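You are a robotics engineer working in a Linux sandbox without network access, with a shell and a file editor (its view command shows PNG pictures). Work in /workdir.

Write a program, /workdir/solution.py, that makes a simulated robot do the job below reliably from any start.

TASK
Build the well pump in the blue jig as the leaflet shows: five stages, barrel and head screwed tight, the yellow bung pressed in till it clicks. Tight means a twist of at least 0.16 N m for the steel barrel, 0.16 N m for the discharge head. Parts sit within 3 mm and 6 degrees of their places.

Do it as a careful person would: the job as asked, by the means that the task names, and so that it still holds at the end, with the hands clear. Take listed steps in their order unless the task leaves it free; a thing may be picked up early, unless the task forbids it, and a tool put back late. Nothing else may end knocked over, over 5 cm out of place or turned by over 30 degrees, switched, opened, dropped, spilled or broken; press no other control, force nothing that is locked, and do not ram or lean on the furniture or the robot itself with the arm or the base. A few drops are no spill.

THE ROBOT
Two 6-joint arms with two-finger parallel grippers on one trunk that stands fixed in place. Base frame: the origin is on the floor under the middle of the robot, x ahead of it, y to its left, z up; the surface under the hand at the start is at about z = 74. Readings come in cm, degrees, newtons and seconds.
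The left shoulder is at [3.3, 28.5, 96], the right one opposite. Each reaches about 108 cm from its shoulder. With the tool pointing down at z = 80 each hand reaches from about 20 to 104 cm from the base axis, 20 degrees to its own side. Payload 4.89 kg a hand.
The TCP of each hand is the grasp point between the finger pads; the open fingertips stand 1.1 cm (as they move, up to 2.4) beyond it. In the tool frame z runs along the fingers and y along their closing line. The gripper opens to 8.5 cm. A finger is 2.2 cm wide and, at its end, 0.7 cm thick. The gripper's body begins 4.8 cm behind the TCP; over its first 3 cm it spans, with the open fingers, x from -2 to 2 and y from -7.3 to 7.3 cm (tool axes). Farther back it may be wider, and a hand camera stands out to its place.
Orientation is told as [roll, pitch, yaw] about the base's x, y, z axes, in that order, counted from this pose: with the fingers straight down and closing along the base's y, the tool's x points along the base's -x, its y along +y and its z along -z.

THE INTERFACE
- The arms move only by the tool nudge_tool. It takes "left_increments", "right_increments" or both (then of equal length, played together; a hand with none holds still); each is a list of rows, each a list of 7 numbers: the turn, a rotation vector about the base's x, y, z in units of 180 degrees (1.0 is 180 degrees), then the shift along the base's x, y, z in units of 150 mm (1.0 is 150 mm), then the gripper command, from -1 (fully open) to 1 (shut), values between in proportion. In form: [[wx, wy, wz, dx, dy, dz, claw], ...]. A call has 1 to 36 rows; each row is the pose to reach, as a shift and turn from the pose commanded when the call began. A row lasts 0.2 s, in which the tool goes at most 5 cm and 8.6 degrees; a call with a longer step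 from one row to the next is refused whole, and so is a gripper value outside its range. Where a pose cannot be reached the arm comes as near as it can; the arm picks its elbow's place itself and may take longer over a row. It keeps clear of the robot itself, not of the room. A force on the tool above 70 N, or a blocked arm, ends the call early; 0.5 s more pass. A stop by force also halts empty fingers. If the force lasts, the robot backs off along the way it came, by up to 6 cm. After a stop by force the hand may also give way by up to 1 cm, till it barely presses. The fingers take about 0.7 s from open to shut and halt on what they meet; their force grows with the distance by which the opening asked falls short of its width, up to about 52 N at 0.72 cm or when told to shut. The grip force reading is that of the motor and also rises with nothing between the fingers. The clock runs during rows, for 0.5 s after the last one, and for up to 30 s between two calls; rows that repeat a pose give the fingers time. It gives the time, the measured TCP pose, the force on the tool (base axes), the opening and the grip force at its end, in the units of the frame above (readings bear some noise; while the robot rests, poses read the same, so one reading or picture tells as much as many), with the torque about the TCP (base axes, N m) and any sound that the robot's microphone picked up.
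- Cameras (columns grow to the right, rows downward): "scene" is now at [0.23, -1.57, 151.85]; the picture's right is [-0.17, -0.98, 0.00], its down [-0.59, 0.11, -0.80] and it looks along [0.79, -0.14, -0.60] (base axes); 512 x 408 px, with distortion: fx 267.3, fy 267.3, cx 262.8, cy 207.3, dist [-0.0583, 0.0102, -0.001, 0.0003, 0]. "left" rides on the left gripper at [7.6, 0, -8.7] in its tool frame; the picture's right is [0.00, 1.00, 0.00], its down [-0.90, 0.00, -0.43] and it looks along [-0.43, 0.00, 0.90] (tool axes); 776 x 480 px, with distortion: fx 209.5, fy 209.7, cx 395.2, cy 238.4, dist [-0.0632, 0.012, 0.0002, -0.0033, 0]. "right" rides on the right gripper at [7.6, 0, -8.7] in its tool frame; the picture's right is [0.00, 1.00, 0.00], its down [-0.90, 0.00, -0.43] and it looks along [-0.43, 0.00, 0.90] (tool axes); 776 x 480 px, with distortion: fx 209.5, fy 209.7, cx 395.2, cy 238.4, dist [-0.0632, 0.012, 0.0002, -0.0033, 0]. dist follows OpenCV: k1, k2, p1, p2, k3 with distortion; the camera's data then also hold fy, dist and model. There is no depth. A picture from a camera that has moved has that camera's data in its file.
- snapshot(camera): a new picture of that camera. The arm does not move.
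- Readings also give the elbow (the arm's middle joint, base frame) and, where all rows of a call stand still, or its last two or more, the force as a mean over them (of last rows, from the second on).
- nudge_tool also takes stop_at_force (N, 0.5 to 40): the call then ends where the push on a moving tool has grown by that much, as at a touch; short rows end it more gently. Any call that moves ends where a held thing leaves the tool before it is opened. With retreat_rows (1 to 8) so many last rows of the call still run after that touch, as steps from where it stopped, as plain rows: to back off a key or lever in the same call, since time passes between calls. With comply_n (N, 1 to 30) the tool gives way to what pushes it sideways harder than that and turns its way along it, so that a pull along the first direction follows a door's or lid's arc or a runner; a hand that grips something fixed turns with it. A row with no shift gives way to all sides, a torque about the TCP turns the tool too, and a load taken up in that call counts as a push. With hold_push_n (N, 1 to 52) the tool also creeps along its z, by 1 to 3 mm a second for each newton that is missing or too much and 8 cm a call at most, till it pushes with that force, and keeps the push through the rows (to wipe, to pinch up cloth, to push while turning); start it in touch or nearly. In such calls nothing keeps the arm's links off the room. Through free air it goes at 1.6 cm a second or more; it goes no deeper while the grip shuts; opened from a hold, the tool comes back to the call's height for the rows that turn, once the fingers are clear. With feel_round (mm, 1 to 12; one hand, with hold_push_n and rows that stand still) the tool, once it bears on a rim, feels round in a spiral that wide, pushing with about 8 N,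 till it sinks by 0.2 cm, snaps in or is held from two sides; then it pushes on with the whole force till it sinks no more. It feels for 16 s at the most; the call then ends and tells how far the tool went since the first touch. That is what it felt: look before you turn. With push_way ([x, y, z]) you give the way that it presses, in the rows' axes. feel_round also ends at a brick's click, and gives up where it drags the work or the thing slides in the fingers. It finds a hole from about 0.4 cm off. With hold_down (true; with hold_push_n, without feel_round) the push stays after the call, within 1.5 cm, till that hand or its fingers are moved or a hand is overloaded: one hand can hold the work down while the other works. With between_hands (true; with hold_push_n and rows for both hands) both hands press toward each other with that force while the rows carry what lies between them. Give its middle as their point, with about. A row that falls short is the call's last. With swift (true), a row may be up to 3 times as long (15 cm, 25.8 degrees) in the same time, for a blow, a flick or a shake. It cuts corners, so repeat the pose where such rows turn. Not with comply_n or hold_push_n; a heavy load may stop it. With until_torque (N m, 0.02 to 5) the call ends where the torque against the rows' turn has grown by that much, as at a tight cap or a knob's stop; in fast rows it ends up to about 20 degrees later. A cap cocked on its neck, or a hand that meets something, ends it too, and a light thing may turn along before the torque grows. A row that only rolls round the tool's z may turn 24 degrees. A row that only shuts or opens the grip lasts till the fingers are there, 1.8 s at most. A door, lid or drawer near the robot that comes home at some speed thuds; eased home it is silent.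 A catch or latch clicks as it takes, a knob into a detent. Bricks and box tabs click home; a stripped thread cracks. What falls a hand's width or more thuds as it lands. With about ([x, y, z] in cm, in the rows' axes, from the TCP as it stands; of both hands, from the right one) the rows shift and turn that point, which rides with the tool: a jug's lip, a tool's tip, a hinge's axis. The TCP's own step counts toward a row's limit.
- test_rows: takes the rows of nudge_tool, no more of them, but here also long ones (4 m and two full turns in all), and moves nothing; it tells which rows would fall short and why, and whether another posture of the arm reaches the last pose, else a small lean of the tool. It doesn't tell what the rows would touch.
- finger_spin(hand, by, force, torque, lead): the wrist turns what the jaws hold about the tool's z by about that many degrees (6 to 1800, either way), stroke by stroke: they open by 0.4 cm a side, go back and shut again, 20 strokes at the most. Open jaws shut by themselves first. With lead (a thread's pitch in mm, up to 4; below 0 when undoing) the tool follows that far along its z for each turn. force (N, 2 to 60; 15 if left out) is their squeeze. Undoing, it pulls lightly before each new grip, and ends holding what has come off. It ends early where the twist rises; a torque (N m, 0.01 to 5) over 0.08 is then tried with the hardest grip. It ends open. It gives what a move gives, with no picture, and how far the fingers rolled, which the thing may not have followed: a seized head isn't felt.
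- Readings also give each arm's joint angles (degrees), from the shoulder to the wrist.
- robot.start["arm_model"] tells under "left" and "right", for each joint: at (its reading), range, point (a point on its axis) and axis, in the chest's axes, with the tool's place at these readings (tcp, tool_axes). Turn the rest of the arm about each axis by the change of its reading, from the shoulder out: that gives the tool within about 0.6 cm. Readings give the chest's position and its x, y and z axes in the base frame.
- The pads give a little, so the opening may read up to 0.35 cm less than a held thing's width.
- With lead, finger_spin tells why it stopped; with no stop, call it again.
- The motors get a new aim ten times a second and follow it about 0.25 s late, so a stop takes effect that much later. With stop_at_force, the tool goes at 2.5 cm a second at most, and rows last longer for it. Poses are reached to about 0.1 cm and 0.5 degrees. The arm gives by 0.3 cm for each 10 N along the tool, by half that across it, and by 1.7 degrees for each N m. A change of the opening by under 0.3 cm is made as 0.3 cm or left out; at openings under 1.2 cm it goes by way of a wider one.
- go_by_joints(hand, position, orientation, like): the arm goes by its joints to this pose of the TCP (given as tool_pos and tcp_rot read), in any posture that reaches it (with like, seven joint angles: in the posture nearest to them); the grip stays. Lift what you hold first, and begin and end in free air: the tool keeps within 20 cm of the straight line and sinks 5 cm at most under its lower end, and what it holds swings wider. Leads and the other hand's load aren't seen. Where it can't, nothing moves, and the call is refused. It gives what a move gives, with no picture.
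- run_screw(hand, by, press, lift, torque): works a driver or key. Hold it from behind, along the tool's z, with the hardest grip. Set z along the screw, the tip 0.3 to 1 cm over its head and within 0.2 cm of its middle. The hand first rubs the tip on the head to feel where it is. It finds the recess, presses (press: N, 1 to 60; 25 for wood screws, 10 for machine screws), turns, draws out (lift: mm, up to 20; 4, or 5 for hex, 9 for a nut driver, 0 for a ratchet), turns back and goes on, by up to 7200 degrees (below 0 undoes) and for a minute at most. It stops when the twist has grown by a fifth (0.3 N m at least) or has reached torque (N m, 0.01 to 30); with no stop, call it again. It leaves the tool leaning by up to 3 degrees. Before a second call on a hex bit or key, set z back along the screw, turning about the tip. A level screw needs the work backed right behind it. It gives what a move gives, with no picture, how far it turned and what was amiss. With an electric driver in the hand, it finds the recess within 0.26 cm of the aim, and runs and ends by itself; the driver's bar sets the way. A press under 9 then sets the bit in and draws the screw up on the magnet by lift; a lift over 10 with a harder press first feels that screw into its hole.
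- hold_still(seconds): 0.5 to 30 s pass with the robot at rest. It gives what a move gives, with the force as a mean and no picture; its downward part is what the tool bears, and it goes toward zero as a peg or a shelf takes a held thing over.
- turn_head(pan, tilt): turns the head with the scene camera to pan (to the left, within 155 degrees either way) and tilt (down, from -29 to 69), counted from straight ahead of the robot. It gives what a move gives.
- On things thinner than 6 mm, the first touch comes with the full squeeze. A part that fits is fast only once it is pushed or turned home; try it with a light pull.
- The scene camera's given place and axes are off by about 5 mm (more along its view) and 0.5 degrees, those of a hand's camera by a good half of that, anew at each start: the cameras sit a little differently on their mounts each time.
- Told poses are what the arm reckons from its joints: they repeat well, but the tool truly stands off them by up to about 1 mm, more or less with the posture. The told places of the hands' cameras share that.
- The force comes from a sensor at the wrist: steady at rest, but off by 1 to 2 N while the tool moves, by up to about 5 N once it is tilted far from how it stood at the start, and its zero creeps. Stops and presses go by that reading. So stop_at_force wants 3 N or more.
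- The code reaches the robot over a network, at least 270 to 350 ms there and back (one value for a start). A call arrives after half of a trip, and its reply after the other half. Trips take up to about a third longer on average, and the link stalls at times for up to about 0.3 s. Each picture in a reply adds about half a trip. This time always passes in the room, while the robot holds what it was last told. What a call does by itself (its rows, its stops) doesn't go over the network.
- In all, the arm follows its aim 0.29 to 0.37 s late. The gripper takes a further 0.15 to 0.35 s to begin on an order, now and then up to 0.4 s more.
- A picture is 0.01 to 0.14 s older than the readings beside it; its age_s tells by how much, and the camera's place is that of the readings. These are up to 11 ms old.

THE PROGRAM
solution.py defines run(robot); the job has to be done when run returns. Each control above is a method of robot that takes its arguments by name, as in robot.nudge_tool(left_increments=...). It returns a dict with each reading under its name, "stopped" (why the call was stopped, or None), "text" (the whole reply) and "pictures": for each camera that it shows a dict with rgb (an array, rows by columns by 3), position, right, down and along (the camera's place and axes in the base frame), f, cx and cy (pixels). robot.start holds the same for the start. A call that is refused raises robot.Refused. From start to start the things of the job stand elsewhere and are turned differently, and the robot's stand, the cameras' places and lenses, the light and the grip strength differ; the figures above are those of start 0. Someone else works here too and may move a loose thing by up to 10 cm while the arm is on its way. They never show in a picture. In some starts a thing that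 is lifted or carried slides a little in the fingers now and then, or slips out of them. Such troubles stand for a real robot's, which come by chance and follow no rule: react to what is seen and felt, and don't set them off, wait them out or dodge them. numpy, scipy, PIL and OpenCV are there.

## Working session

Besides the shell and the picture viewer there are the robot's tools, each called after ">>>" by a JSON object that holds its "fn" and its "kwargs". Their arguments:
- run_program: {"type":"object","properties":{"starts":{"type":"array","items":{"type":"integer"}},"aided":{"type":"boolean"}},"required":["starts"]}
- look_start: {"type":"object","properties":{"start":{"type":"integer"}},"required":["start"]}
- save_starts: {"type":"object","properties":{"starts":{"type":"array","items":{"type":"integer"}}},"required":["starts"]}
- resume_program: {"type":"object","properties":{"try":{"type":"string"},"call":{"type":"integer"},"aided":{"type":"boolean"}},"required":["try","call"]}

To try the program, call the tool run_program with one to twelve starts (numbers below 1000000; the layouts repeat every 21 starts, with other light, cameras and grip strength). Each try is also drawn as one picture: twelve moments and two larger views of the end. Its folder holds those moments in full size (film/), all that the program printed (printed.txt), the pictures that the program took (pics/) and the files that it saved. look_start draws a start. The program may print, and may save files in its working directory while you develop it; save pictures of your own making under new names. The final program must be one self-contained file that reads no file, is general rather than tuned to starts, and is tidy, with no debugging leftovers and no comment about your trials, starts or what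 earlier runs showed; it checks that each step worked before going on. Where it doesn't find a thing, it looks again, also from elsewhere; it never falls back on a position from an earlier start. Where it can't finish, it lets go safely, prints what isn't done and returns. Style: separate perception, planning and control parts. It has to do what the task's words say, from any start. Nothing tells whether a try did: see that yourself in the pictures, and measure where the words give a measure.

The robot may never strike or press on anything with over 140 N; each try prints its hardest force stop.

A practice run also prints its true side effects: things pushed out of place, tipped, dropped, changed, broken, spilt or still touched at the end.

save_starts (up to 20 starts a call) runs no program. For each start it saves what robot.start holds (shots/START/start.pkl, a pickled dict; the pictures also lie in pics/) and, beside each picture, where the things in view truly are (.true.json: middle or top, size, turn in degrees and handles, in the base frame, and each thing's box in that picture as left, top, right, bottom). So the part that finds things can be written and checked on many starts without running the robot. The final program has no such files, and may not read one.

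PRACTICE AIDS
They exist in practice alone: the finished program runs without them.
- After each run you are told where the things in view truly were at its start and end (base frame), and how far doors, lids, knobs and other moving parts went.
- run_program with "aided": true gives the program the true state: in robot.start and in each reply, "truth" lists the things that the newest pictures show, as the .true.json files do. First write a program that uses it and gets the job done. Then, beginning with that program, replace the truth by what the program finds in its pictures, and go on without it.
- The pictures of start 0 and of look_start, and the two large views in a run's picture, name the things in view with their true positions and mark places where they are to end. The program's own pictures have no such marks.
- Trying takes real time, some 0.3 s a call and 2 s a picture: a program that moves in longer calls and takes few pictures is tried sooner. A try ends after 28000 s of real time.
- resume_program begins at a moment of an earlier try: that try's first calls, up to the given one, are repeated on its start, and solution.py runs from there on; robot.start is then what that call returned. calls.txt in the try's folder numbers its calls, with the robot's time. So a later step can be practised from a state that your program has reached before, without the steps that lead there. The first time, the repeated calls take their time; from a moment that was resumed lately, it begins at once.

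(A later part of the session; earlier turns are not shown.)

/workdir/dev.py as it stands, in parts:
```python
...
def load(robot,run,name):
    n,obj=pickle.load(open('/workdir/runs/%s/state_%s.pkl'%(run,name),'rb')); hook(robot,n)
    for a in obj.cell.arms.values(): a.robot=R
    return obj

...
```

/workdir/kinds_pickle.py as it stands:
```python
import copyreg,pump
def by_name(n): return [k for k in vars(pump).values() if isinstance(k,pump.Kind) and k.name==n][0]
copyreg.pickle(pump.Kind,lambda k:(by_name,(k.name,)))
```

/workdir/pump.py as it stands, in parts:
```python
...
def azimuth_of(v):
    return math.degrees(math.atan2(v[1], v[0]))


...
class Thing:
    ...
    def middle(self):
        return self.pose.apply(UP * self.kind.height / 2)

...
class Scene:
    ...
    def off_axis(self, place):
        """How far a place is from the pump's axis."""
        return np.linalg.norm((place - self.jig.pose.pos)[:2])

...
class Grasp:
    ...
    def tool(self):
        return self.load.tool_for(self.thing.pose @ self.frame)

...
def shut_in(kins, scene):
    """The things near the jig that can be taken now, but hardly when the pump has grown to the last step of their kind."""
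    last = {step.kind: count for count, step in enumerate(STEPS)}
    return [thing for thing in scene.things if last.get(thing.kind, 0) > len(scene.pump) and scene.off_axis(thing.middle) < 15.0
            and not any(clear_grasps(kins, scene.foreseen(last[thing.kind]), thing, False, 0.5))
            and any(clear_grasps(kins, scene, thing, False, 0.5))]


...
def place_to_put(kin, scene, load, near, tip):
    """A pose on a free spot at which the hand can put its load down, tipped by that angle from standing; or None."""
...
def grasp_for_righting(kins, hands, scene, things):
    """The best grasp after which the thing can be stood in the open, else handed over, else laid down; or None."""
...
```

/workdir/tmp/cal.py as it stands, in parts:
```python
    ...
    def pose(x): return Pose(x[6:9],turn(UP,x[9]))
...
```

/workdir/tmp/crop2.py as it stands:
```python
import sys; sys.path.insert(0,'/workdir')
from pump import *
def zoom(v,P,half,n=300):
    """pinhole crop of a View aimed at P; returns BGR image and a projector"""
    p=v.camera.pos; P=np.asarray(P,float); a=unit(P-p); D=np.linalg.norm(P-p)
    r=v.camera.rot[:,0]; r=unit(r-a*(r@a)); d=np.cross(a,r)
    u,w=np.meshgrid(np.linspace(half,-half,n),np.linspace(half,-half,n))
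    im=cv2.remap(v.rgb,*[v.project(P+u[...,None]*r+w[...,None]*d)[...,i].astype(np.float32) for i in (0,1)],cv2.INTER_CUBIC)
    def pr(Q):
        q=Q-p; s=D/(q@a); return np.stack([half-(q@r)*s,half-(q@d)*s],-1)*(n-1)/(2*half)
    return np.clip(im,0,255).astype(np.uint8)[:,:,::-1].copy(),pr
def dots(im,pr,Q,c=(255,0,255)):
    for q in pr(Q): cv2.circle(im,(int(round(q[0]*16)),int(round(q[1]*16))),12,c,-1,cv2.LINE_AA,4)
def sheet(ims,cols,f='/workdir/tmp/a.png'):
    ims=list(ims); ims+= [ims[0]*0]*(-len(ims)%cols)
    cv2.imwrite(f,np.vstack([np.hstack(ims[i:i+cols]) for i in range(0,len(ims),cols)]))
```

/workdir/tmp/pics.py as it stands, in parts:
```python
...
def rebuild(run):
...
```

```bash
cd /workdir; cat src/h_build.py
```

```text
class Screwing:
    """Turns a part that rests on its thread, stroke by stroke. Angles count from the first grip, anticlockwise."""
    TIGHT = 0.5
    FULL_TURN = 360.0 * THREAD_LENGTH / THREAD_LEAD

    def __init__(self, arm, scene):
        self.arm, self.kind, self.axis = arm, arm.load.kind, arm.part.pos
        self.gap = self.kind.grip_width + 1.3
        self.grip = arm.measured.shifted(-UP * 0.25)
        self.low, self.high = turning_range(arm.kin, scene, self.grip, self.axis, self.gap)
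        self.turned = 0.0

    @property
    def angle(self):
        return turn_vector(self.arm.aim.rot @ self.grip.rot.T)[2]

    def arc(self, goal, step):
        start = self.angle
        angles = np.linspace(start, goal, max(1, math.ceil(abs(goal - start) / step)) + 1)[1:]
        return [self.grip.turned(turn(UP, angle), self.axis) for angle in angles]

    def turn_to(self, goal, step, **options):
        """Returns whether the thread ended the turn early."""
        start = self.angle
        stopped = self.arm.play(self.arc(goal, step), **options)
        self.turned += start - self.angle
        return bool(stopped)

    def take_back(self):
        """Grips the part anew, as far back as the arm reaches and the part's flats allow."""
        room = self.high + 1.5 - self.angle
        back = room - room % self.kind.flats if self.kind.flats else room
        if back > 5.0:
            self.arm.change_grip(self.gap, self.arc(self.angle + back, 8.0))
        if abs(self.arm.gap - self.kind.grip_width) > 0.4:
            raise Trouble(f"the fingers lost the {self.kind.name} while screwing it")

    def tighten(self):
        """Goes on by small steps while the thread resists. Returns the twist that it reached."""
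        slack, twist = self.arm.twist(self.axis), 0.0
        for count in range(30):
            if twist > self.TIGHT or self.angle < self.low - 2.0 or (count > 4 and twist < 0.1):
                break
            self.turn_to(self.angle - 0.7, 0.7)
            twist = self.arm.twist(self.axis) - slack
        return twist

    def run(self):
        """Screws the part home. Returns the twist at the end, in N m, or zero if it never came tight."""
        self.arm.move(self.grip, 0.15)
        for _ in range(70):
            span = self.high - self.low
            if span < (self.kind.flats or 20.0) or self.turned > self.FULL_TURN + 720:
                break
            goal = self.low + (span % self.kind.flats / 2 if self.kind.flats else 0.0)
            ending = self.turned + self.angle - goal > self.FULL_TURN - 40
            step, torque = (1.5, 0.25) if ending else (7.5 if self.turned else 3.0, 0.35)
            if goal < self.angle - 1.0 and self.turn_to(goal, step, until_torque=torque):
                twist = self.tighten()
                if twist > self.TIGHT:
                    return twist
            self.take_back()
        return 0.0


class Builder:
    """Goes through the leaflet's steps."""
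    BESIDE = 10.0

    def __init__(self, robot):
        self.cell = Workcell(robot)
        self.hexagon = 0.0

    @property
    def scene(self):
        return self.cell.scene

    def key_for(self, step):
        return self.hexagon if step.kind is IMPELLER else self.scene.jig.pose.yaw

    def on_axis(self, arm, height, yaw=0.0):
        """The upright pose on the jig's axis, as this arm reckons it."""
        return upright(self.cell.jig_seen[arm.hand].pos * LEVEL + UP * height, yaw)

    def find_guide(self, arm, step, views):
        """Where the part stands by which this step's is aimed; if it is not seen, it is looked at from a bit higher."""
        known = self.on_axis(arm, max(thing.pose.pos[2] for thing in self.scene.pump if thing.kind is step.guide))
        guide = measure(step.guide, views, known, [0.4, 0.4, 0.15, 0, 0, 0], 0.6)
        if guide is None:
            arm.move(arm.aim.shifted(UP * 2.0 - heading(azimuth_of(arm.aim.axis)) * 3.0))
            guide = measure(step.guide, [self.cell.check_hold(arm)], known, [0.4, 0.4, 0.4, 0, 0, 0], 0.9)
        return guide or known

    def line_up(self, arm, step):
        """Carries the load low to the pump's side, raises it and sets it over the pump."""
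        cell, kind = self.cell, step.kind
        yaws = fitting_yaws(arm.kin, self.scene, arm.load, step, self.key_for(step))
        if not yaws:
            raise Trouble(f"no way to bring the {kind.name} into the pump")
        top, yaw = self.scene.pump_top(), yaws[0][1]
        guide, back = self.on_axis(arm, top + 1.0, yaw), -heading(yaw + arm.load.way)
        beside = arm.load.tool_for(guide.shifted(back * self.BESIDE))
        cell.travel(arm, staging_pose(arm.kin, self.scene, arm.load, beside))
        cell.travel(arm, beside)
        views = [cell.check_hold(arm, with_key=kind in (IMPELLER, HEAD))]
        if step.guide is not JIG:
            arm.move(arm.load.tool_for(guide.shifted(back * (kind.radius + min(step.guide.radius, 2.8) + 0.3))))
            guide = self.find_guide(arm, step, views + [cell.check_hold(arm)])
        for _ in range(3):
            arm.move(arm.load.tool_for(upright(guide.pos * LEVEL + UP * (top + 0.5), yaw)), 1.0)
            if kind is SPRING:  # over the poppet, its wire cannot be told from the poppet's edges
                break
            view = cell.check_hold(arm)
            if step.guide is SHAFT:
                guide = measure(SHAFT, [view], guide, [0.2, 0.2, 0, 0, 0, 0], 0.15) or guide
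            if np.linalg.norm((arm.part.pos - guide.pos)[:2]) < 0.05:
                break

    def lower(self, arm, step):
        """Brings the load down the pump's axis and pushes it in. Returns how far it stays short."""
        slant = np.zeros(3)
        if step.kind in (IMPELLER, BARREL):
            slant = (arm.part.pos - self.cell.jig_seen[arm.hand].pos) * LEVEL / (SHAFT.height - 2.0)
        for height, pace in ((self.scene.pump_top() - 1.2, 0.12), (step.entered + 1.1, 0.3), (step.entered - 0.5, 0.12)):
            depth = arm.part.pos[2] - max(height, step.entered - 0.5)
            if depth > 0.2 and arm.feel(arm.aim.shifted(-(UP + slant) * depth), pace):
                break
        return self.push(arm, step, slant)

    @staticmethod
    def push(arm, step, slant=0.0):
        """Pushes the load down with the step's force. Returns how far it stays short."""
        left = max(arm.part.pos[2] - step.entered, 0.0)
        shift = (UP + slant * left / (left + 3.0)) * (left + 0.3 + 0.065 * step.push)
        arm.feel(arm.aim.shifted(-shift), 0.3 if left > 1.0 else 0.12, step.push)
        return arm.part.pos[2] - step.entered

    def work_in(self, arm, step):
        """Feels round, and turns a keyed part to and fro, till it sinks. Returns how far it stays short."""
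        arm.play([arm.aim] * 3, hold_push_n=max(step.push, 10.0), push_way=[0, 0, -1], feel_round=3)
        arm.rest()
        left = self.push(arm, step)
        for angle in (4.0, -8.0, 12.0, -16.0) if step.key else ():
            if left < 0.5:
                break
            raised = arm.aim.shifted(UP * 0.15)
            arm.follow([raised] + line(raised, raised.turned(turn(UP, angle), arm.part.pos), swing=2.0))
            left = self.push(arm, step)
        return left

    @staticmethod
    def press(arm, slack, is_home):
        """Presses harder and harder, up to 56 N over the slack reading, till the load is home. Returns whether it is."""
        for _ in range(25):
            if is_home() or arm.force[2] - slack > 56.0:
                break
            arm.move(arm.aim.shifted(-UP * 0.45), 0.15)
        arm.move(arm.aim.shifted(UP * (arm.measured.pos[2] - arm.aim.pos[2])), 0.5)
        return is_home()

    def screw(self, arm):
        """Screws the load down. Returns whether it came tight."""
        screwing = Screwing(arm, self.scene)
        load = self.cell.count_as_released(arm)
        twist = screwing.run()
        self.cell.count_as_held(arm, load)
        if twist:
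            print(f"The {load.kind.name} is tightened with {twist:.2f} N m after {screwing.turned / 360:.2f} turns.")
        return twist > 0

    def withdraw(self, arm, slack):
        """Draws the load gently up out of the pump, unless the pump hangs on to it."""
        start = arm.measured
        arm.move(start.shifted(UP * 0.6), 0.15)
        clear = arm.aim.shifted(UP * max(self.scene.pump_top() + 1.0 - arm.part.pos[2], 0.1))
        if arm.force[2] < slack - 9.0 or arm.feel(clear, 0.3, 7.0):
            arm.move(start, 0.3)
            raise Trouble(f"the {arm.load.kind.name} is stuck in the pump")

    def fit(self, arm, step):
        """Puts the load into the pump. Returns whether it went in; if not, it is drawn out again."""
        kind = step.kind
        if self.scene.off_axis(arm.part.pos) > 1.2:
            self.line_up(arm, step)
        slack, clicks = arm.force[2], arm.clicks
        left = self.lower(arm, step)
        if left > 0.2:
            left = self.work_in(arm, step)
        if left > 0.3 and step.seat + left < step.tight_below:
            self.press(arm, slack, lambda: arm.part.pos[2] < step.entered + 0.15)
        elif left > 0.45:
            self.withdraw(arm, slack)
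            return False
        if kind is BUNG and not self.press(arm, slack, lambda: arm.clicks > clicks):
            raise Trouble("the yellow bung did not click")
        if step.catch == THREAD_LENGTH and (left < -0.3 or not self.screw(arm)):
            print(f"The {kind.name} does not meet its thread.")
            self.withdraw(arm, slack)
            arm.load = arm.load.flipped() if kind in REVERSIBLE else arm.load
            return False
        if kind in (SHAFT, IMPELLER):
            self.hexagon = arm.part.yaw
        return True

    def release(self, arm, step):
        """Lets go, draws back and looks at the part from above and from the side. Returns whether it is seen to sit."""
        kind, back = step.kind, -heading(azimuth_of(arm.aim.axis))
        seat = upright(arm.part.pos * LEVEL + UP * (POCKET_FLOOR + step.seat))
        self.cell.let_go(arm)
        arm.move(arm.aim.shifted(UP * (1.0 if kind is SHAFT else kind.height - kind.grip[1] + 0.9)), 1.0)
        views = [arm.look()]
        arm.move(arm.aim.shifted(back * 8.0), 1.5)
        views.append(arm.look())
        return sits_at(measure(kind, views, seat, [0.3, 0.3, 0.6, 4, 4, 0], 0.5), seat) and shows_colour(kind, views, seat)

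    def trace(self, arm, step, place, was_home):
        """Looks round a place for the step's part and notes where it is. Returns whether it is out of its place."""
        kind, scene = step.kind, self.scene
        missing, seat = scene.missing(kind), self.on_axis(arm, step.entered, self.key_for(step))
        views = self.cell.overlook(arm, place)
        pose = measure_on_axis(kind, views, seat, scene.pump_top()) if scene.off_axis(place) < 4.0 else None
        if pose is None:
            self.cell.locate(arm, kind, place, views)
        elif not (was_home and sits_at(pose, seat)):
            height = pose.pos[2] if pose.pos[2] > step.entered + 0.4 else step.entered
            scene.things.append(Thing(kind, upright(pose.pos * LEVEL + UP * height, seat.yaw)))
        return scene.missing(kind) < missing

    def do(self, step):
        """Fits the step's part. One that falls, or is seen out of its place, is traced and fitted again."""
        doubted, self.cell.regrips = False, 0
        for _ in range(10):
            try:
                arm = self.cell.fetch(step, self.key_for(step))
                if not self.fit(arm, step):
                    continue
                top = arm.part.apply(UP * step.kind.height)
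                if self.release(arm, step) or step.catch or doubted or not self.trace(arm, step, top, True):
                    self.scene.pump.append(Thing(step.kind, self.on_axis(arm, POCKET_FLOOR + step.seat)))
                    return
                doubted = True
                print(f"The {step.kind.name} is not in its place.")
            except Slid as slid:
                print(f"Taking a part anew: {slid}.")
            except Dropped as drop:
                print(f"Looking for a part: {drop}.")
                top = drop.arm.part.apply(UP * step.kind.height)
                self.cell.let_go(drop.arm)
                self.trace(drop.arm, step, top, False)
        raise Trouble(f"the {step.kind.name} did not go into the pump")

    def make_way(self):
        """Brings into the open, while they can still be reached, the parts that the growing pump would shut in."""
        for thing in shut_in(self.cell.kins, self.scene):
            try:
                self.cell.bring_out(thing.kind, thing)
            except Dropped as drop:
                place, kind = drop.arm.part.pos, drop.arm.load.kind
                self.cell.let_go(drop.arm)
                self.cell.locate(drop.arm, kind, place)
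            except Trouble as trouble:
                print(f"While making way: {trouble}.")

    def build(self):
        self.cell.look_round()
        for step in STEPS:
            self.make_way()
            self.do(step)

    def empty_hand(self, arm):
        """Puts down what the hand holds, or leaves it where it is if it is in the pump."""
        if arm.load and (self.scene.off_axis(arm.part.pos) > 1.2 or arm.part.pos[2] > self.scene.pump_top()):
            self.cell.put_down(arm)
        elif arm.claw > 0.99:
            arm.load = None
            arm.set_gap(arm.gap + 1.5)
            arm.move(arm.aim.shifted(-arm.aim.axis * 7.0), 1.0)

    def finish(self):
        """Takes both hands, empty, away from the work."""
        for action, arm in itertools.product((self.empty_hand, self.cell.park), self.cell.arms.values()):
            try:
                if self.scene:
                    action(arm)
            except (Trouble, arm.robot.Refused) as trouble:
                arm.load = None
                print(f"While clearing the {arm.hand} hand: {trouble}.")


def run(robot):
    builder = Builder(robot)
    try:
        builder.build()
        print("The pump is built.")
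    except (Trouble, robot.Refused) as trouble:
        done = len(builder.scene.pump) if builder.scene else 0
        print(f"Stopped: {trouble}. Not fitted: {', '.join(step.kind.name for step in STEPS[done:])}.")
    builder.finish()
```

```bash
cd /workdir; cat src/g_cell.py src/f_arm.py
```

```text
class Workcell:
    """Both arms at the bench: looking round, going about and taking things up."""
    MOST_REGRIPS = 3
    PARK = (52.0, 50.0, 104.0)
    SURVEY = (((72, 44, 97), 180, 0), ((72, 16, 97), 180, 0), ((84, 16, 97), 180, -18), ((86, 44, 97), 180, -18),
              ((78, 44, 99), 100, 10), ((94, 46, 97), 20, 38), ((93, 14, 97), 35, 38))
    JIG_VIEWS = (((-4, 0, 98), 35, 30), ((-1, 0, 88), 55, 45), ((-1, 0, 84), 35, 35), ((-1, 0, 84), 85, 35),
                 ((-4, 3, 97), 85, 30), ((-9, 8, 92), 120, 15), ((-9, 4, 88), 180, -15))

    def __init__(self, robot):
        self.arms = {hand: Arm(robot, hand) for hand in ("left", "right")}
        self.kins = {hand: arm.kin for hand, arm in self.arms.items()}
        self.jig_seen = {}
        self.scene = None
        self.regrips = 0

    @staticmethod
    def mirrored(arm, place, inward, lean, origin=np.zeros(3)):
        """A pose that is given for the left arm, on this arm's side."""
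        return Pose(origin + np.array(place, float) * [1, -arm.kin.inward, 1], leaning(arm.kin.inward * inward, lean))

    def look_round(self):
        """Finds the jig, calibrates both cameras on it and takes stock of the bench."""
        views = {hand: [] for hand in self.arms}
        for arm in self.arms.values():
            self.swing(arm, self.mirrored(arm, self.PARK, 180, 0))
        for hand, arm in self.arms.items():
            for spot in self.SURVEY:
                self.swing(arm, arm.kin.raised(self.mirrored(arm, *spot), 0.0))
                if spot[2] != 10:
                    views[hand].append(arm.look())
            jig = self.find_jig(sum(views.values(), []))
            close = []
            for spot in self.JIG_VIEWS:
                self.swing(arm, arm.kin.raised(self.mirrored(arm, *spot, jig.pos * [1, 1, 0]), 0.0))
                close.append(arm.look())
            arm.mount, self.jig_seen[hand] = calibrate(close, jig)
            for view in views[hand]:
                view.set_mount(arm.mount)
            self.swing(arm, arm.kin.raised(arm.aim, 100.0))
            self.swing(arm, self.mirrored(arm, self.PARK, 180, 0))
        self.scene = Scene(sum(views.values(), []), self.jig_seen["left"])

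    @staticmethod
    def find_jig(views):
        found = BenchMap(views, Scene.LOW, Scene.HIGH).candidates(JIG)
        if not found:
            raise Trouble("the jig was not found")
        return found[0].pose

    @staticmethod
    def swing(arm, goal):
        arm.follow(arm.kin.swing(arm.aim, goal))

    def travel(self, arm, goal):
        """Goes to the goal by a way that is clear of all that is known, with the other arm parked."""
        self.park(self.arms[OTHER_HAND[arm.hand]])
        self.go(arm, goal)

    def go(self, arm, goal, *more_obstacles):
        obstacles = np.vstack([self.scene.obstacles(), *more_obstacles])
        for leg in Clearance(arm.kin, obstacles, arm.gap, arm.load).route(arm.aim, goal):
            arm.follow(leg)

    def park(self, arm):
        goal = self.mirrored(arm, (55.0, 48.0, 98.0), 50, 35)
        if np.linalg.norm(arm.aim.pos - goal.pos) > 8.0:
            self.go(arm, goal)

    def look_from(self, arm, place, swings, back):
        """Takes views from several sides, with the fingertips at the place's height and that far back from it."""
        clearance, views = Clearance(arm.kin, self.scene.obstacles(), arm.gap), []
        for swing in swings:
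            pose = viewpoint(clearance, place, swing, back)
            if clearance.at(pose) > 1.0:
                self.travel(arm, pose)
                views.append(arm.look())
        return views or [arm.look()]

    def overlook(self, arm, place):
        """Rises clear of all that may lie there, and takes views of a place from above."""
        top = max(self.scene.pump_top() + 4.0, BENCH + 17.0, place[2] + 2.0)
        self.travel(arm, arm.kin.raised(arm.aim, top))
        return self.look_from(arm, place * LEVEL + UP * top, (20.0, 55.0, 90.0), 7.0)

    def locate(self, arm, kind, place, views=None):
        """Looks round a place for a missing thing from above, and then again from close by. Returns whether it is there."""
        thing = self.scene.search(kind, views or self.overlook(arm, place), place)
        if thing is None:
            return False
        arm = min(self.arms.values(), key=lambda a: np.linalg.norm(thing.middle - a.kin.base) - 25.0 * (a is arm))
        views = self.look_from(arm, thing.middle * LEVEL + UP * (thing.top + 4.5), (105.0, 60.0, 16.0), 10.0)
        self.scene.things.remove(thing)
        return self.scene.search(kind, views, thing.middle, 9.0) is not None

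    def search_bench(self, kind):
        """Looks over the whole bench for a missing thing, and then closely at whatever may be it."""
        views, scene = [], self.scene
        for arm in self.arms.values():
            arm.open_on_the_way(arm.FULL_GAP)
            for spot in self.SURVEY:
                self.travel(arm, arm.kin.raised(self.mirrored(arm, *spot), scene.pump_top() + 7))
                views.append(arm.look())
        bench = BenchMap(views, Scene.LOW, Scene.HIGH)
        scene.take_stock(bench)
        for place in () if scene.choice_of(kind) else Silhouettes(kind, bench, scene).places():
            if self.locate(self.arms["left" if place[1] > 0 else "right"], kind, place):
                break
        if not scene.choice_of(kind):
            raise Trouble(f"the {kind.name} was not found")

    def sight(self, arm, thing):
        """Looks at a thing on the bench. Returns the view, or None if the thing is no longer there."""
        view = arm.look()
        self.scene.update(view, thing)
        return view if thing in self.scene.things else None

    def inspect(self, arm, grasp):
        """Measures the thing and its turn from close by. Returns whether it is still there."""
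        thing, views = grasp.thing, []
        if thing.tumbled or (self.scene.is_in_pump(thing) and not thing.kind.flats):
            return True
        for pose in viewing_poses(arm.kin, self.scene, grasp):
            self.travel(arm, pose)
            views.append(self.sight(arm, thing))
            if views[-1] is None:
                return False
        thing.pose = keyed(thing.kind, views, thing.pose)
        return True

    def take(self, kind, choose):
        """Puts down what is held, and takes up a thing of this kind by the grasp that choose(hands, things) gives.

        Returns the arm, or None if there is no grasp.
        """
        for arm in self.arms.values():
            if arm.load:
                self.put_down(arm)
        for _ in range(6):
            if not self.scene.choice_of(kind):
                self.search_bench(kind)
            grasp = choose(list(self.arms), self.scene.choice_of(kind))
            if grasp is None:
                return None
            arm, thing = self.arms[grasp.hand], grasp.thing
            arm.open_on_the_way(grasp.load.opening)
            if self.inspect(arm, grasp):
                grasp = choose([arm.hand], [thing])
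                if grasp and self.grip(arm, grasp):
                    return arm
            if thing.tumbled:
                self.scene.things.remove(thing)
                self.locate(arm, kind, thing.middle)
        raise Trouble(f"the {kind.name} could not be taken up")

    def grip(self, arm, grasp):
        """Comes down on a thing, shuts the fingers and lifts it, unless it is in the pump. Returns whether it is held."""
        scene, thing, kind = self.scene, grasp.thing, grasp.thing.kind
        self.travel(arm, grasp.tool.shifted(UP * grasp.approach(scene)))
        if self.sight(arm, thing) is None:
            return False
        above = grasp.tool.shifted(UP * grasp.approach(scene))
        arm.move(above)
        arm.feel(grasp.tool, 0.4, 6.0)
        if arm.aim.pos[2] > grasp.tool.pos[2] + (0.7 if thing.tumbled else 0.35) or not self.shut(arm, grasp):
            scene.missed.append(grasp.tool)
            arm.set_gap(grasp.load.opening)
            arm.move(above)
            return False
        arm.rest()
        in_tool = arm.measured.inverse() @ thing.pose if thing.standing else grasp.load.in_tool
        scene.things.remove(thing)
        self.count_as_held(arm, Load(kind, in_tool, arm.gap if thing.tumbled else kind.grip_width, not thing.tumbled))
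        if not scene.is_in_pump(thing):
            on_pump = thing.tumbled and scene.off_axis(thing.middle) < kind.radius + 3.0
            rise = max(4.0 if kind is SHAFT else 2.5, on_pump * scene.pump_top() + 1.0 - thing.solid()[:, 2].min())
            arm.move(arm.aim.shifted(UP * rise), 0.7)
            if thing.standing:
                self.check_hold(arm, with_key=kind is not HOUSING)
        return True

    def shut(self, arm, grasp):
        """Shuts the fingers. Returns whether the opening shows that they hold the thing as planned."""
        thing, kind = grasp.thing, grasp.thing.kind
        if kind is SHAFT and thing.standing:
            return self.shut_on_flats(arm, grasp)
        arm.set_gap(0.0)
        if thing.tumbled:
            return arm.gap > 0.6 * kind.grip_width
        return kind.grip_width - 0.5 < arm.gap < grasp.load.width + 0.25

    @staticmethod
    def shut_on_flats(arm, grasp):
        """Shuts the fingers on the shaft from one side after another, till the opening shows them on its flats."""
        straight, shaft = arm.aim, grasp.thing
        for twist in (0.0, 20.0, -20.0, 10.0):
            if twist:
                arm.set_gap(grasp.load.opening)
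                arm.move(straight.turned(turn(UP, twist), shaft.pose.pos))
            arm.set_gap(0.0)
            if -0.2 < arm.gap - SHAFT.grip_width < 0.03:
                shaft.pose = upright(shaft.pose.pos, azimuth_of(arm.aim.axis))
                return True
        return False

    def check_hold(self, arm, with_key=False):
        """Looks at how the load sits in the fingers. Returns the view, in which the load hides what is behind it."""
        view, load, kind = arm.look(), arm.load, arm.load.kind
        pose = measure_held(kind, view, arm.part)
        if pose is not None:
            load.in_tool = view.tool.inverse() @ (keyed(kind, [view], pose) if with_key else pose)
        elif self.regrips < self.MOST_REGRIPS:
            self.regrips += 1
            load.measured, load.sag = False, kind.height - kind.grip[1]
            arm.move(arm.aim.shifted(UP * load.sag), 0.7)
            raise Slid(f"the {kind.name} has slid in the fingers")
        return view.past([Thing(kind, arm.part).solid()])

    def count_as_held(self, arm, load):
        arm.load = load
        self.scene.held.append(load.kind)

    def count_as_released(self, arm):
        """Returns the load that the hand had."""
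        load, arm.load = arm.load, None
        self.scene.held.remove(load.kind)
        return load

    def let_go(self, arm):
        arm.set_gap(self.count_as_released(arm).opening)

    def put_down(self, arm):
        """Puts the load on a free spot of the bench: on its foot if the hold allows it, else on its side or its head."""
        load, kind, scene = arm.load, arm.load.kind, self.scene
        poses = (place_to_put(arm.kin, scene, load, arm.part.pos, tip) for tip in (0.0, 90.0, 180.0))
        pose = next(filter(None, poses), None)
        if pose is None:
            raise Trouble(f"no room to put the {kind.name} down")
        goal = load.tool_for(pose)
        self.travel(arm, goal.shifted(UP * (3.0 + load.sag)))
        arm.move(goal.shifted(UP * (1.2 + load.sag)))
        arm.feel(goal.shifted(-UP * 1.5), 0.15, 5.0)
        thing = Thing(kind, pose.shifted((arm.part.pos - pose.pos) * LEVEL))
        self.let_go(arm)
        arm.move(arm.aim.shifted(-arm.aim.axis * 6.0), 1.0)
        if load.measured and (thing.standing or kind is BARREL):
            scene.things.append(thing)
        else:
            self.locate(arm, kind, thing.middle)

    def hand_over(self, giver):
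        """Lets the other hand take the load by its top, if it can. Returns the arm that holds it then."""
        taker = self.arms[OTHER_HAND[giver.hand]]
        plan = handover(giver.kin, taker.kin, self.scene, giver.load)
        if plan is None:
            return giver
        part, hold = plan
        self.travel(giver, giver.load.tool_for(part))
        giver.rest()
        tool, away = hold.tool_for(giver.part), giver.part.axis * HANDOVER_GAP
        taker.open_on_the_way(hold.opening)
        self.go(taker, tool.shifted(away), giver.aim.apply(hand_points(giver.gap)))
        taker.feel(tool, 0.3, 6.0)
        taker.set_gap(0.0)
        if abs(taker.gap - hold.width) > 0.5:
            taker.set_gap(hold.opening)
            taker.move(tool.shifted(away), 1.0)
            return giver
        self.let_go(giver)
        self.count_as_held(taker, hold)
        giver.move(giver.aim.shifted(-away), 1.0)
        return taker

    def bring_out(self, kind, only=None):
        """Takes a thing of this kind that does not stand, or stands where it is awkward, and puts it down in the open."""
        def choose(hands, things):
            return grasp_for_righting(self.kins, hands, self.scene, [thing for thing in things if only in (None, thing)])

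        arm = self.take(kind, choose)
        if arm is None:
            raise Trouble(f"no way to take the {kind.name}")
        self.put_down(self.hand_over(arm) if arm.load.lean > 90.0 and not kind.is_long else arm)

    def fetch(self, step, key):
        """Takes up the step's part such that it can go into the pump. Returns the arm."""
        def choose(hands, things):
            kins = {hand: self.kins[hand] for hand in hands}
            return grasp_for_fitting(kins, self.scene, [thing for thing in things if thing.standing], step, key)

        for _ in range(6):
            arm = self.take(step.kind, choose)
            if arm:
                return arm
            self.bring_out(step.kind)
        raise Trouble(f"no way to take the {step.kind.name}")
# ======================================================================================
# Control
# ======================================================================================


class Arm:
    """One arm with its hand and camera. Rows count from the commanded pose, of which it keeps book as `aim`."""
    MAX_ROWS = 36
    FULL_GAP = 8.5

    def __init__(self, robot, hand):
        self.robot, self.hand = robot, hand
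        self.reply = robot.start
        self.kin = Kinematics(robot.start, hand)
        self.aim = self.measured
        self.claw = -1.0
        self.mount = np.zeros(6)
        self.load = None
        self.clicks = 0

    @property
    def measured(self):
        rot = Rotation.from_euler("xyz", self.reply[self.hand + "_tcp_rot"], degrees=True).as_matrix()
        return Pose(np.array(self.reply[self.hand + "_tool_pos"], float), rot @ TOOL_DOWN)

    @property
    def part(self):
        """The pose of what the hand holds."""
        return self.measured @ self.load.in_tool

    @property
    def gap(self):
        return self.reply[self.hand + "_finger_gap"]

    @property
    def force(self):
        return np.array(self.reply[self.hand + "_wrist_force"], float)

    @property
    def torque(self):
        return np.array(self.reply[self.hand + "_torque"], float)

    def twist(self, axis):
        """The torque on the tool, in N m, about the upright line through a point."""
        return self.torque[2] + cross((self.measured.pos - axis) / 100, self.force)[2]

    def _take(self, reply):
        self.reply = reply
        self.clicks += any(row.startswith("heard") and ("snap" in row or "click" in row) for row in reply["text"].split("\n"))
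        if self.load and ("left the tool" in (reply.get("stopped") or "") or self.gap < self.load.width - 0.6):
            self.aim = self.measured
            raise Dropped(self)

    def play(self, poses, then_shut=False, **options):
        """Runs the poses as rows. Returns why the motion stopped, or None."""
        for first in range(0, len(poses), self.MAX_ROWS):
            batch = poses[first:first + self.MAX_ROWS]
            rows = [[*map(float, turn_vector(p.rot @ self.aim.rot.T) / 180),
                     *map(float, (p.pos - self.aim.pos) / 15), self.claw] for p in batch]
            if then_shut and first + self.MAX_ROWS >= len(poses):
                self.claw = rows[-1][-1] = 1.0
            self._take(self.robot.nudge_tool(**{self.hand + "_increments": rows}, **options))
            stopped = self.reply["stopped"]
            self.aim = self.measured if stopped or "hold_push_n" in options else batch[-1]
            if stopped:
                return stopped
        return None

    def move(self, goal, step=2.0, swing=6.0):
        """A straight move through free air."""
        self.follow(line(self.aim, goal, step, swing))

    def follow(self, poses):
        stopped = self.play(poses)
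        if stopped:
            raise Trouble(f"the {self.hand} arm was {stopped}")

    def feel(self, goal, step=0.15, force=4.0):
        """A slow straight move that ends at a touch. Returns whether it touched."""
        return bool(self.play(line(self.aim, goal, step, 2.0), stop_at_force=force))

    def rest(self, seconds=0.5):
        self._take(self.robot.hold_still(seconds=seconds))
        self.aim = self.measured

    def open_on_the_way(self, gap):
        self.claw = float(np.clip(1 - 2 * gap / self.FULL_GAP, -1, 1))

    def set_gap(self, gap):
        self.open_on_the_way(gap)
        self.play([self.aim])

    def change_grip(self, gap, poses):
        """Opens the fingers, goes through the poses and shuts them again."""
        self.open_on_the_way(gap)
        self.play([self.aim, *poses, poses[-1], poses[-1]], then_shut=True)

    def look(self):
        self.rest()
        picture = self.robot.snapshot(camera=self.hand)["pictures"][self.hand]
        return View(picture, self.measured, self.gap, self.mount)
```

```bash
cd /workdir; cat src/c4_scene.py; cat tmp/pics.py; cat tmp/t71.py; ls shots; ls runs | tail -30
```

```text
def best_views(views, thing, count=2):
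    """The views that show the thing wholly, from near and from steeply above."""
    def merit(view):
        toward = view.camera.pos - thing.middle
        return view.sees(view.project(thing.surface())).mean() ** 3 * unit(toward)[2] ** 2 / np.linalg.norm(toward)

    return sorted(views, key=merit, reverse=True)[:count]


def confirm(thing, views, reach=0.7):
    """Measures a thing on the bench by its edges; the score falls where they are missing."""
    def fit(view):
        if thing.standing:
            fits = [fit_part(kind, [view], thing.pose, [1, 1, 0, 0, 0, 0], search) for search in (0.0, reach)]
        else:
            fits = [fit_lying(kind, [view], thing.pose.turned(turn(UP, angle), thing.middle), reach) for angle in (0, -6, 6)]
        return max(fits, key=lambda found: found[1])

    kind = thing.kind
    if thing.tumbled or not kind.edges:
        return thing
    poses, supports = zip(*map(fit, best_views(views, thing)))
    return replace(thing, pose=poses[np.argmax(supports)], score=thing.score * float(ramp(np.array(supports), 0.3, 0.65).mean()))


class Scene:
    """What is known of the bench: the loose things, the jig with the pump in it, and the furniture behind."""
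    LOW, HIGH = np.array([55.0, -78.0]), np.array([120.0, 78.0])
    LEAFLET_SLOPE, REACH = 0.5, 108.0

    def __init__(self, views, jig):
        self.jig = Thing(JIG, Pose(np.r_[jig.pos[:2], BENCH], jig.rot))
        self.things, self.pump, self.held = [], [], []
        self.missed = []  # tool poses at which a grip has failed
        bench = BenchMap(views, self.LOW, self.HIGH)
        furniture = bench.furniture()
        self.room_map = ndimage.distance_transform_edt(~furniture) * bench.CELL
        self.walls = self._walls(bench, furniture)
        rims = cv2.findContours((self.room_map > 0.8).astype(np.uint8), cv2.RETR_EXTERNAL, cv2.CHAIN_APPROX_NONE)[0]
        self.mat = np.minimum(bench.cells[tuple(max(rims, key=cv2.contourArea)[:, 0, ::-1].T)], [self.REACH, np.inf, np.inf])
        self.take_stock(bench)

    def _walls(self, bench, furniture):
        """Points on the cartons, which rise straight up, and on the leaflet, which leans back."""
        brown = np.max([bench.layer(index, "brass", 0.0)[0] for index in range(len(bench.views))], 0)
        brown = ndimage.uniform_filter(brown * furniture, (15, 25)) / (ndimage.uniform_filter(furniture * 1.0, (15, 25)) + 1e-3)
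        points = []
        for column in range(0, furniture.shape[1], 4):
            covered = np.flatnonzero(furniture[:, column] & (bench.cells[:, column, 0] > self.jig.pose.pos[0]))
            if len(covered) and bench.cells[covered[0], column, 0] > self.jig.pose.pos[0] + JIG.radius:
                foot = bench.cells[covered[0], column]
                slope = 0.0 if brown[covered[0], column] > 0.6 else self.LEAFLET_SLOPE
                points += [foot + [slope * z + depth, 0, z] for z in np.arange(0, 26, 1.5) for depth in (0, 4)]
        return np.array(points).reshape(-1, 3)

    def room(self, places):
        """How far places on the mat are from its end or from the furniture."""
        cells = np.clip(np.round((places[..., :2] - self.LOW) / BenchMap.CELL), 0, np.array(self.room_map.shape) - 1)
        return self.room_map[tuple(np.moveaxis(cells.astype(int), -1, 0))]

    def mat_in(self, view):
        """A mask of the pixels that look at the mat and not at the furniture on it."""
        mask = cv2.fillPoly(np.zeros(view.clear.shape, np.uint8), [view.project(self.mat).round().astype(np.int32)], 1)
        for pixel, distance in zip(view.project(self.walls), np.linalg.norm(self.walls - view.camera.pos, axis=1)):
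            cv2.circle(mask, (int(pixel[0]), int(pixel[1])), math.ceil(1.8 * view.focal[0] / distance), 0, -1)
        return mask

    def off_axis(self, place):
        """How far a place is from the pump's axis."""
        return np.linalg.norm((place - self.jig.pose.pos)[:2])

    def is_in_pump(self, thing):
        return thing.standing and self.off_axis(thing.pose.pos) < 1.2

    def is_free(self, thing):
        others = self.things + [self.jig]
        return (self.room(thing.middle) > 0.6 * thing.kind.radius
                and all(thing.distance(o) > 0.7 * (thing.kind.radius + o.kind.radius) for o in others))

    def missing(self, kind):
        """How many things of this kind are neither known on the bench nor in a hand nor in the pump."""
        return kind.count - sum(thing.kind is kind for thing in self.things + self.pump) - self.held.count(kind)

    def candidates(self, kind, bench):
        """Where a thing of this kind may be: at free places that the map shows, or, for the shaft, in its stand."""
        stands = [thing.pose for thing in self.things if thing.kind is STAND and kind is SHAFT]
        return ([Thing(SHAFT, pose.shifted(UP * SHAFT_IN_STAND)) for pose in stands]
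                + [thing for thing in bench.candidates(kind, 0.15) if self.is_free(thing)])

    def take_stock(self, bench, least=0.17):
        """Adds the missing things that the map shows standing, the most distinct kinds first."""
        for kind in filter(self.missing, LOOSE_KINDS):
            found = [confirm(thing, bench.views) for thing in self.candidates(kind, bench)]
            for thing in sorted(found, key=lambda t: -t.score):
                if thing.score > least and self.missing(kind) and (kind is SHAFT or self.is_free(thing)):
                    self.things.append(thing)

    def review(self, views, place):
        """Checks the things near a place: notes shifts, and forgets those in whose stead there is bare mat.

        Returns the others that are not seen as they were.
        """
        bare, doubtful = [colour_classes(view)["bench"] * view.clear for view in views], []
        for thing in [t for t in self.things if np.linalg.norm((t.middle - place)[:2]) < 20 and not self.is_in_pump(t)]:
            share = np.mean([view.read(mat, view.project(thing.surface())).mean() for view, mat in zip(views, bare)])
            seen = confirm(replace(thing, score=1.0), views, 1.0)
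            if share > 0.7 and (seen.score < 0.3 or thing.tumbled):
                self.things.remove(thing)
            elif seen.score < 0.3:
                doubtful.append(thing)
            elif seen.score > 0.7 and np.linalg.norm(seen.middle - thing.middle) > 0.4:
                thing.pose = seen.pose
        return doubtful

    def update(self, view, target):
        """Measures the target anew and forgets what has gone; then looks near by for what is missing."""
        if target.tumbled or self.is_in_pump(target):
            return
        seen = confirm(replace(target, score=1.0), [view], 1.0)
        bench = BenchMap([view], target.middle[:2] - 20, target.middle[:2] + 20)
        if seen.score > 0.5:
            target.pose = seen.pose
        else:
            self.things = [t for t in self.things if not (t is target or (target.kind is SHAFT and t.distance(target) < 2))]
            if target.kind is not SHAFT and Silhouettes(target.kind, bench, self).score(target.pose) > 0.6:
                self.things.append(target)
        self.review([view], target.middle)
        self.take_stock(bench, 0.4)

    def search(self, kind, views, place, reach=20.0):
        """Adds the missing thing of this kind that lies round a place, and the neighbours that it has knocked aside.

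        Returns the thing, or None.
        """
        bench, before = BenchMap(views, place[:2] - reach, place[:2] + reach), list(self.things)
        doubtful = [thing for thing in self.review(views, place) if thing.kind is not kind]
        gone = [thing for thing in before if thing not in self.things]
        self.things = [thing for thing in self.things if thing not in doubtful]
        self.take_stock(bench, 0.4)
        for thing in doubtful:
            self.things += [thing] * (self.missing(thing.kind) > 0)
        found = [thing for thing in self.things if thing.kind is kind and thing not in before]
        if self.missing(kind) and len(found) <= sum(thing.kind is kind for thing in gone):
            found += self.add_tumbled(kind, bench, 0.3)
        for thing in gone:
            if thing.kind is not kind and self.missing(thing.kind):
                self.add_tumbled(thing.kind, bench, 0.6)
        for thing in found:
            self.settle_side(thing, views)
        return found[-1] if found else None

    def settle_side(self, thing, views):
        """Decides which end of a fallen thing is up, which its silhouette hardly tells.

        A disc that may be propped on a neighbour counts as face up till it has been brought into the open.
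        """
        kind = thing.kind
        face_up = thing.pose if thing.pose.axis[2] > 0 else thing.pose @ kind.flip
        if kind in REVERSIBLE or (kind.is_flat and face_up.tilt < 45.0):
            thing.pose = face_up
        if kind not in REVERSIBLE and not kind.is_long and face_up.tilt < 1.0:
            if shows_top(kind, views, face_up):
                thing.pose = face_up
            else:
                thing.tumbled = True
                nearest = np.linalg.norm((self.obstacles(without=thing) - thing.middle)[:, :2], axis=1).min()
                thing.pose = face_up @ kind.flip if nearest > kind.radius + 0.3 else thing.pose

    def add_tumbled(self, kind, bench, least):
        """Adds a thing of this kind that the map shows lying in any way. Returns it in a list, which may be empty."""
        thing = Silhouettes(kind, bench, self).find()
        found = [thing] if thing and thing.score > least and self.room(thing.middle) > 0.5 else []
        self.things += found
        return found

    def choice_of(self, kind):
        """The things of this kind from which to take the next; one that has gone astray comes first."""
        things = [thing for thing in self.things if thing.kind is kind]
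        return [thing for thing in things if not thing.standing or self.is_in_pump(thing)] or things

    def pump_top(self):
        return max((t.pose.pos[2] + t.kind.height for t in self.pump), default=POCKET_FLOOR + POCKET_DEPTH)

    def foreseen(self, count):
        """The scene as it will be when that many steps are done."""
        later, used_up = copy.copy(self), {step.kind for step in STEPS} - {step.kind for step in STEPS[count:]}
        later.things = [thing for thing in self.things if thing.kind not in used_up]
        later.pump = [Thing(step.kind, self.jig.pose.shifted(UP * (POCKET_FLOOR - BENCH + step.seat))) for step in STEPS[:count]]
        return later

    def obstacles(self, without=None, with_pump=True, with_walls=True):
        jig = Outline.join([Outline.polygon(rectangle(*JIG_PLATE, JIG_FLOOR + 0.5), BLUE, 18, 0.0),
                            Outline.polygon(rectangle(JIG_POCKET + 0.6, JIG_POCKET + 0.6, JIG_FLOOR + JIG_WALL), BLUE)])
        solid = [thing.surface() for thing in self.things + self.pump * with_pump if thing is not without]
        return np.vstack([self.walls] * with_walls + [self.jig.pose.apply(jig.points)] + solid)

    def free_spots(self, near):
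        """Places on the mat with room all round, the best first."""
        spots = np.array([[x, y, BENCH] for x in np.arange(68.0, 95.0, 2.0) for y in np.arange(-50.0, 51.0, 2.0)])
        room = np.minimum(cKDTree(self.obstacles()[:, :2]).query(spots[:, :2])[0], self.room(spots))
        cost = 0.15 * np.linalg.norm((spots - near)[:, :2], axis=1) - np.minimum(room, 12.0) + 0.1 * np.abs(spots[:, 0] - 82)
        return [spots[k] for k in np.argsort(cost) if room[k] > 5.0]
import sys,json,os; sys.path.insert(0,'/workdir/tmp')
from views import *
def piclist(run): return sorted((f for f in glob.glob('/workdir/runs/%s/pics/*.png'%run) if not os.path.basename(f).startswith('000')),key=lambda f:int(os.path.basename(f).split('_')[0]))
def pv(f,gap=8.5,mount=np.zeros(6)):
    d=json.load(open(f[:-4]+'.json')); d['rgb']=cv2.imread(f)[:,:,::-1]
    u,_,w=np.linalg.svd(np.column_stack([d['right'],d['down'],d['along']]))
    v=View(d,Pose(np.array(d['position']),u@w)@View.MOUNT.inverse(),gap,mount); v.hand='left' if 'left' in f else 'right'; v.n=int(os.path.basename(f).split('_')[0]); return v
def rebuild(run):
    c='/workdir/tmp/scene_%s.pkl'%run
    if os.path.exists(c): return pickle.load(open(c,'rb'))
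    fs=piclist(run); views=[]; mounts={}; jigs={}
    for k,h in enumerate(('left','right')):
        vs=[pv(f) for f in fs[13*k:13*k+13]]; views+=vs[:6]
        mounts[h],jigs[h]=calibrate(vs[6:],Workcell.find_jig(views))
        for v in vs[:6]: v.set_mount(mounts[h])
    start=pickle.load(open('/workdir/shots/%s/start.pkl'%run.split('start')[1],'rb'))
    r=(Scene(views,jigs['left']),mounts,{h:Kinematics(start,h) for h in mounts}); pickle.dump(r,open(c,'wb')); return r
from pics import *
s,mounts,kins=rebuild('026_start18')
print([(t.kind.name,t.middle.round(1)) for t in s.things if t.kind in (HEAD,BUNG,STAND,BARREL)])
w=s.walls[s.walls[:,2]<74.1][::2]; print([tuple(p[:2].round(0)) for p in w if -20<p[1]<30][::3])
head=[t for t in s.things if t.kind is HEAD][0]
s.things=[t for t in s.things if t.kind in (HEAD,BUNG,STAND)]
s.pump=[Thing(st.kind,upright(s.jig.pose.pos*LEVEL+UP*(POCKET_FLOOR+st.seat))) for st in STEPS[:18]]
for yaw in range(0,45,5):
    head.pose=upright(head.pose.pos,yaw); out=[]
    for hand,kin in kins.items():
        for g in upright_grasps(hand,kin,head,False):
            c=Clearance(kin,s.obstacles(without=head),g.load.opening); r=c.along(column(g.tool,g.approach(s),3.0)[::-1])
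            out.append((round(r,1),hand[0],round(g.load.lean),round(azimuth_of(g.tool.axis)),round(g.tool.rot[2,0],1)))
    print(yaw,sorted(out)[::-1][:4])
0
1
11
18
2
3
4
5
6
7
8
9
022_start85
022_start86
022_start87
022_start88
022_start89
022_start90
022_start91
022_start92
022_start93
023_start105
023_start106
023_start107
023_start108
023_start109
023_start110
023_start111
023_start112
023_start113
023_start114
025_start31
026_start11
026_start12
026_start13
026_start14
026_start15
026_start16
026_start17
026_start18
026_start19
026_start20
```

```bash
cd /workdir/tmp; cat views.py | head -30; cat > t75.py <<'P'
from pics import *
import time
s,mounts,kins=rebuild('026_start18')
t=time.process_time()
r=shut_in(kins,s); print([(x.kind.name,x.middle.round(1)) for x in r], time.process_time()-t)
for x in r:
    t=time.process_time()
    g=grasp_for_righting(kins,list(kins),s,[x]); print(g.hand,g.load.lean,azimuth_of(g.tool.axis),g.load.width,g.cost,time.process_time()-t)
    p=place_to_put(kins[g.hand],s,g.load,x.middle,0.0); print(p.pos, s.off_axis(p.pos))
print(s.jig.pose.pos,[(t.kind.name,t.middle.round(0)) for t in s.things if s.off_axis(t.middle)<15])
P
python3 t75.py
```

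```text
import sys,pickle,glob; sys.path.insert(0,'/workdir'); sys.path.insert(0,'/workdir/tmp')
from crop2 import *
import kinds_pickle
np.set_printoptions(precision=3,suppress=True,linewidth=200)
def lv(f):
    d=pickle.load(open(f,'rb')); v=View.__new__(View); v.__dict__.update(d); v.rgb=cv2.imdecode(d["rgb"],1); v.clear=v._clear_of_gripper(); return v
def V(run,n): return lv(glob.glob('/workdir/runs/%s*/v%04d.pkl'%(run,n))[0])
def allv(run,tag=''):
    for f in sorted(glob.glob('/workdir/runs/%s*/v*.pkl'%run)):
        if tag in pickle.load(open(f,'rb'))['tag']: v=lv(f); v.file=f; yield v
def _old(s,k):
    if k=='missed': s.missed=[]; return s.missed
    if k=='mat':
        rims=cv2.findContours((s.room_map>0.8).astype(np.uint8),cv2.RETR_EXTERNAL,cv2.CHAIN_APPROX_NONE)[0]
        c=max(rims,key=cv2.contourArea)[:,0,::-1]; s.mat=np.c_[c*0.3+s.LOW,np.full(len(c),74.)]; return s.mat
    raise AttributeError(k)
Scene.__getattr__=_old
[('discharge head', array([95.2,  4.7, 76.2]))] 0.81459054
left 35.0 -45.00000011983747 4.5 -0.616860393198653 0.5481674299999999
[72. 44. 74.] 41.439209837163965
[86.055  5.017 74.   ] [('diffuser', array([74., 11., 75.])), ('discharge head', array([95.,  5., 76.])), ('steel barrel', array([90., -8., 77.]))]
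```

>>> {"fn": "save_starts", "kwargs": {"starts": [10,12,13,14,15,16,17,19,20,31]}}

```text
shots/10: start.pkl, pics/000_scene.true.json, pics/000_right.true.json, pics/000_left.true.json
shots/12: start.pkl, pics/000_scene.true.json, pics/000_right.true.json, pics/000_left.true.json
shots/13: start.pkl, pics/000_scene.true.json, pics/000_right.true.json, pics/000_left.true.json
shots/14: start.pkl, pics/000_scene.true.json, pics/000_right.true.json, pics/000_left.true.json
shots/15: start.pkl, pics/000_scene.true.json, pics/000_right.true.json, pics/000_left.true.json
shots/16: start.pkl, pics/000_scene.true.json, pics/000_right.true.json, pics/000_left.true.json
shots/17: start.pkl, pics/000_scene.true.json, pics/000_right.true.json, pics/000_left.true.json
shots/19: start.pkl, pics/000_scene.true.json, pics/000_right.true.json, pics/000_left.true.json
shots/20: start.pkl, pics/000_scene.true.json, pics/000_right.true.json, pics/000_left.true.json
shots/31: start.pkl, pics/000_scene.true.json, pics/000_right.true.json, pics/000_left.true.json
```

```bash
cd /workdir/tmp; nproc; cat > t76.py <<'P'
from pics import *
import time
from multiprocessing import Pool
def one(run):
    try:
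        s,mounts,kins=rebuild(run)
    except Exception as e:
        return run,'ERR',repr(e)
    t=time.process_time()
    r=shut_in(kins,s)
    return run,[(x.kind.name,x.middle.round(0)) for x in r], round(time.process_time()-t,1),[(t.kind.name,round(s.off_axis(t.middle))) for t in s.things if s.off_axis(t.middle)<15]
with Pool(3) as p:
    for r in p.imap(one,['026_start%d'%k for k in range(11,21)]): print(r)
P
python3 t76.py; ls /workdir/runs/023_start105 | head -20; ls /workdir/runs/023_start105/pics | head -3
```

```text
2
('026_start11', [('diffuser', array([96.,  2., 75.]))], 0.7, [('diffuser', 10), ('diffuser', 11), ('diffuser', 13), ('impeller', 14)])
('026_start12', [('impeller', array([98.,  5., 75.]))], 0.6, [('diffuser', 13), ('impeller', 13), ('suction housing', 15), ('strainer band', 10)])
('026_start13', [], 0.1, [('valve seat', 13), ('valve poppet', 12), ('yellow bung', 13), ('impeller', 12), ('discharge head', 13)])
('026_start14', [], 0.3, [('diffuser', 11), ('impeller', 11), ('discharge head', 14)])
('026_start15', [], 0.2, [('diffuser', 14), ('discharge head', 12), ('suction housing', 14), ('strainer band', 14)])
('026_start16', [], 0.3, [('valve poppet', 11), ('diffuser', 13), ('impeller', 13), ('strainer band', 13)])
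('026_start17', [], 0.0, [('diffuser', 14)])
('026_start18', [('discharge head', array([95.,  5., 76.]))], 0.8, [('diffuser', 13), ('discharge head', 9), ('steel barrel', 14)])
('026_start19', [], 0.2, [('diffuser', 14), ('diffuser', 13), ('discharge head', 12)])
('026_start20', [], 0.3, [('discharge head', 14), ('steel barrel', 14), ('strainer band', 13)])
calls.txt
film
film.png
log.txt
pics
printed.txt
search_118.pkl
search_130.pkl
search_480.pkl
search_493.pkl
search_768.pkl
search_822.pkl
search_833.pkl
search_843.pkl
search_858.pkl
solution.py
state_b0.pkl
state_b1.pkl
state_b10.pkl
state_b11.pkl
000_left.json
000_left.png
000_right.json
```

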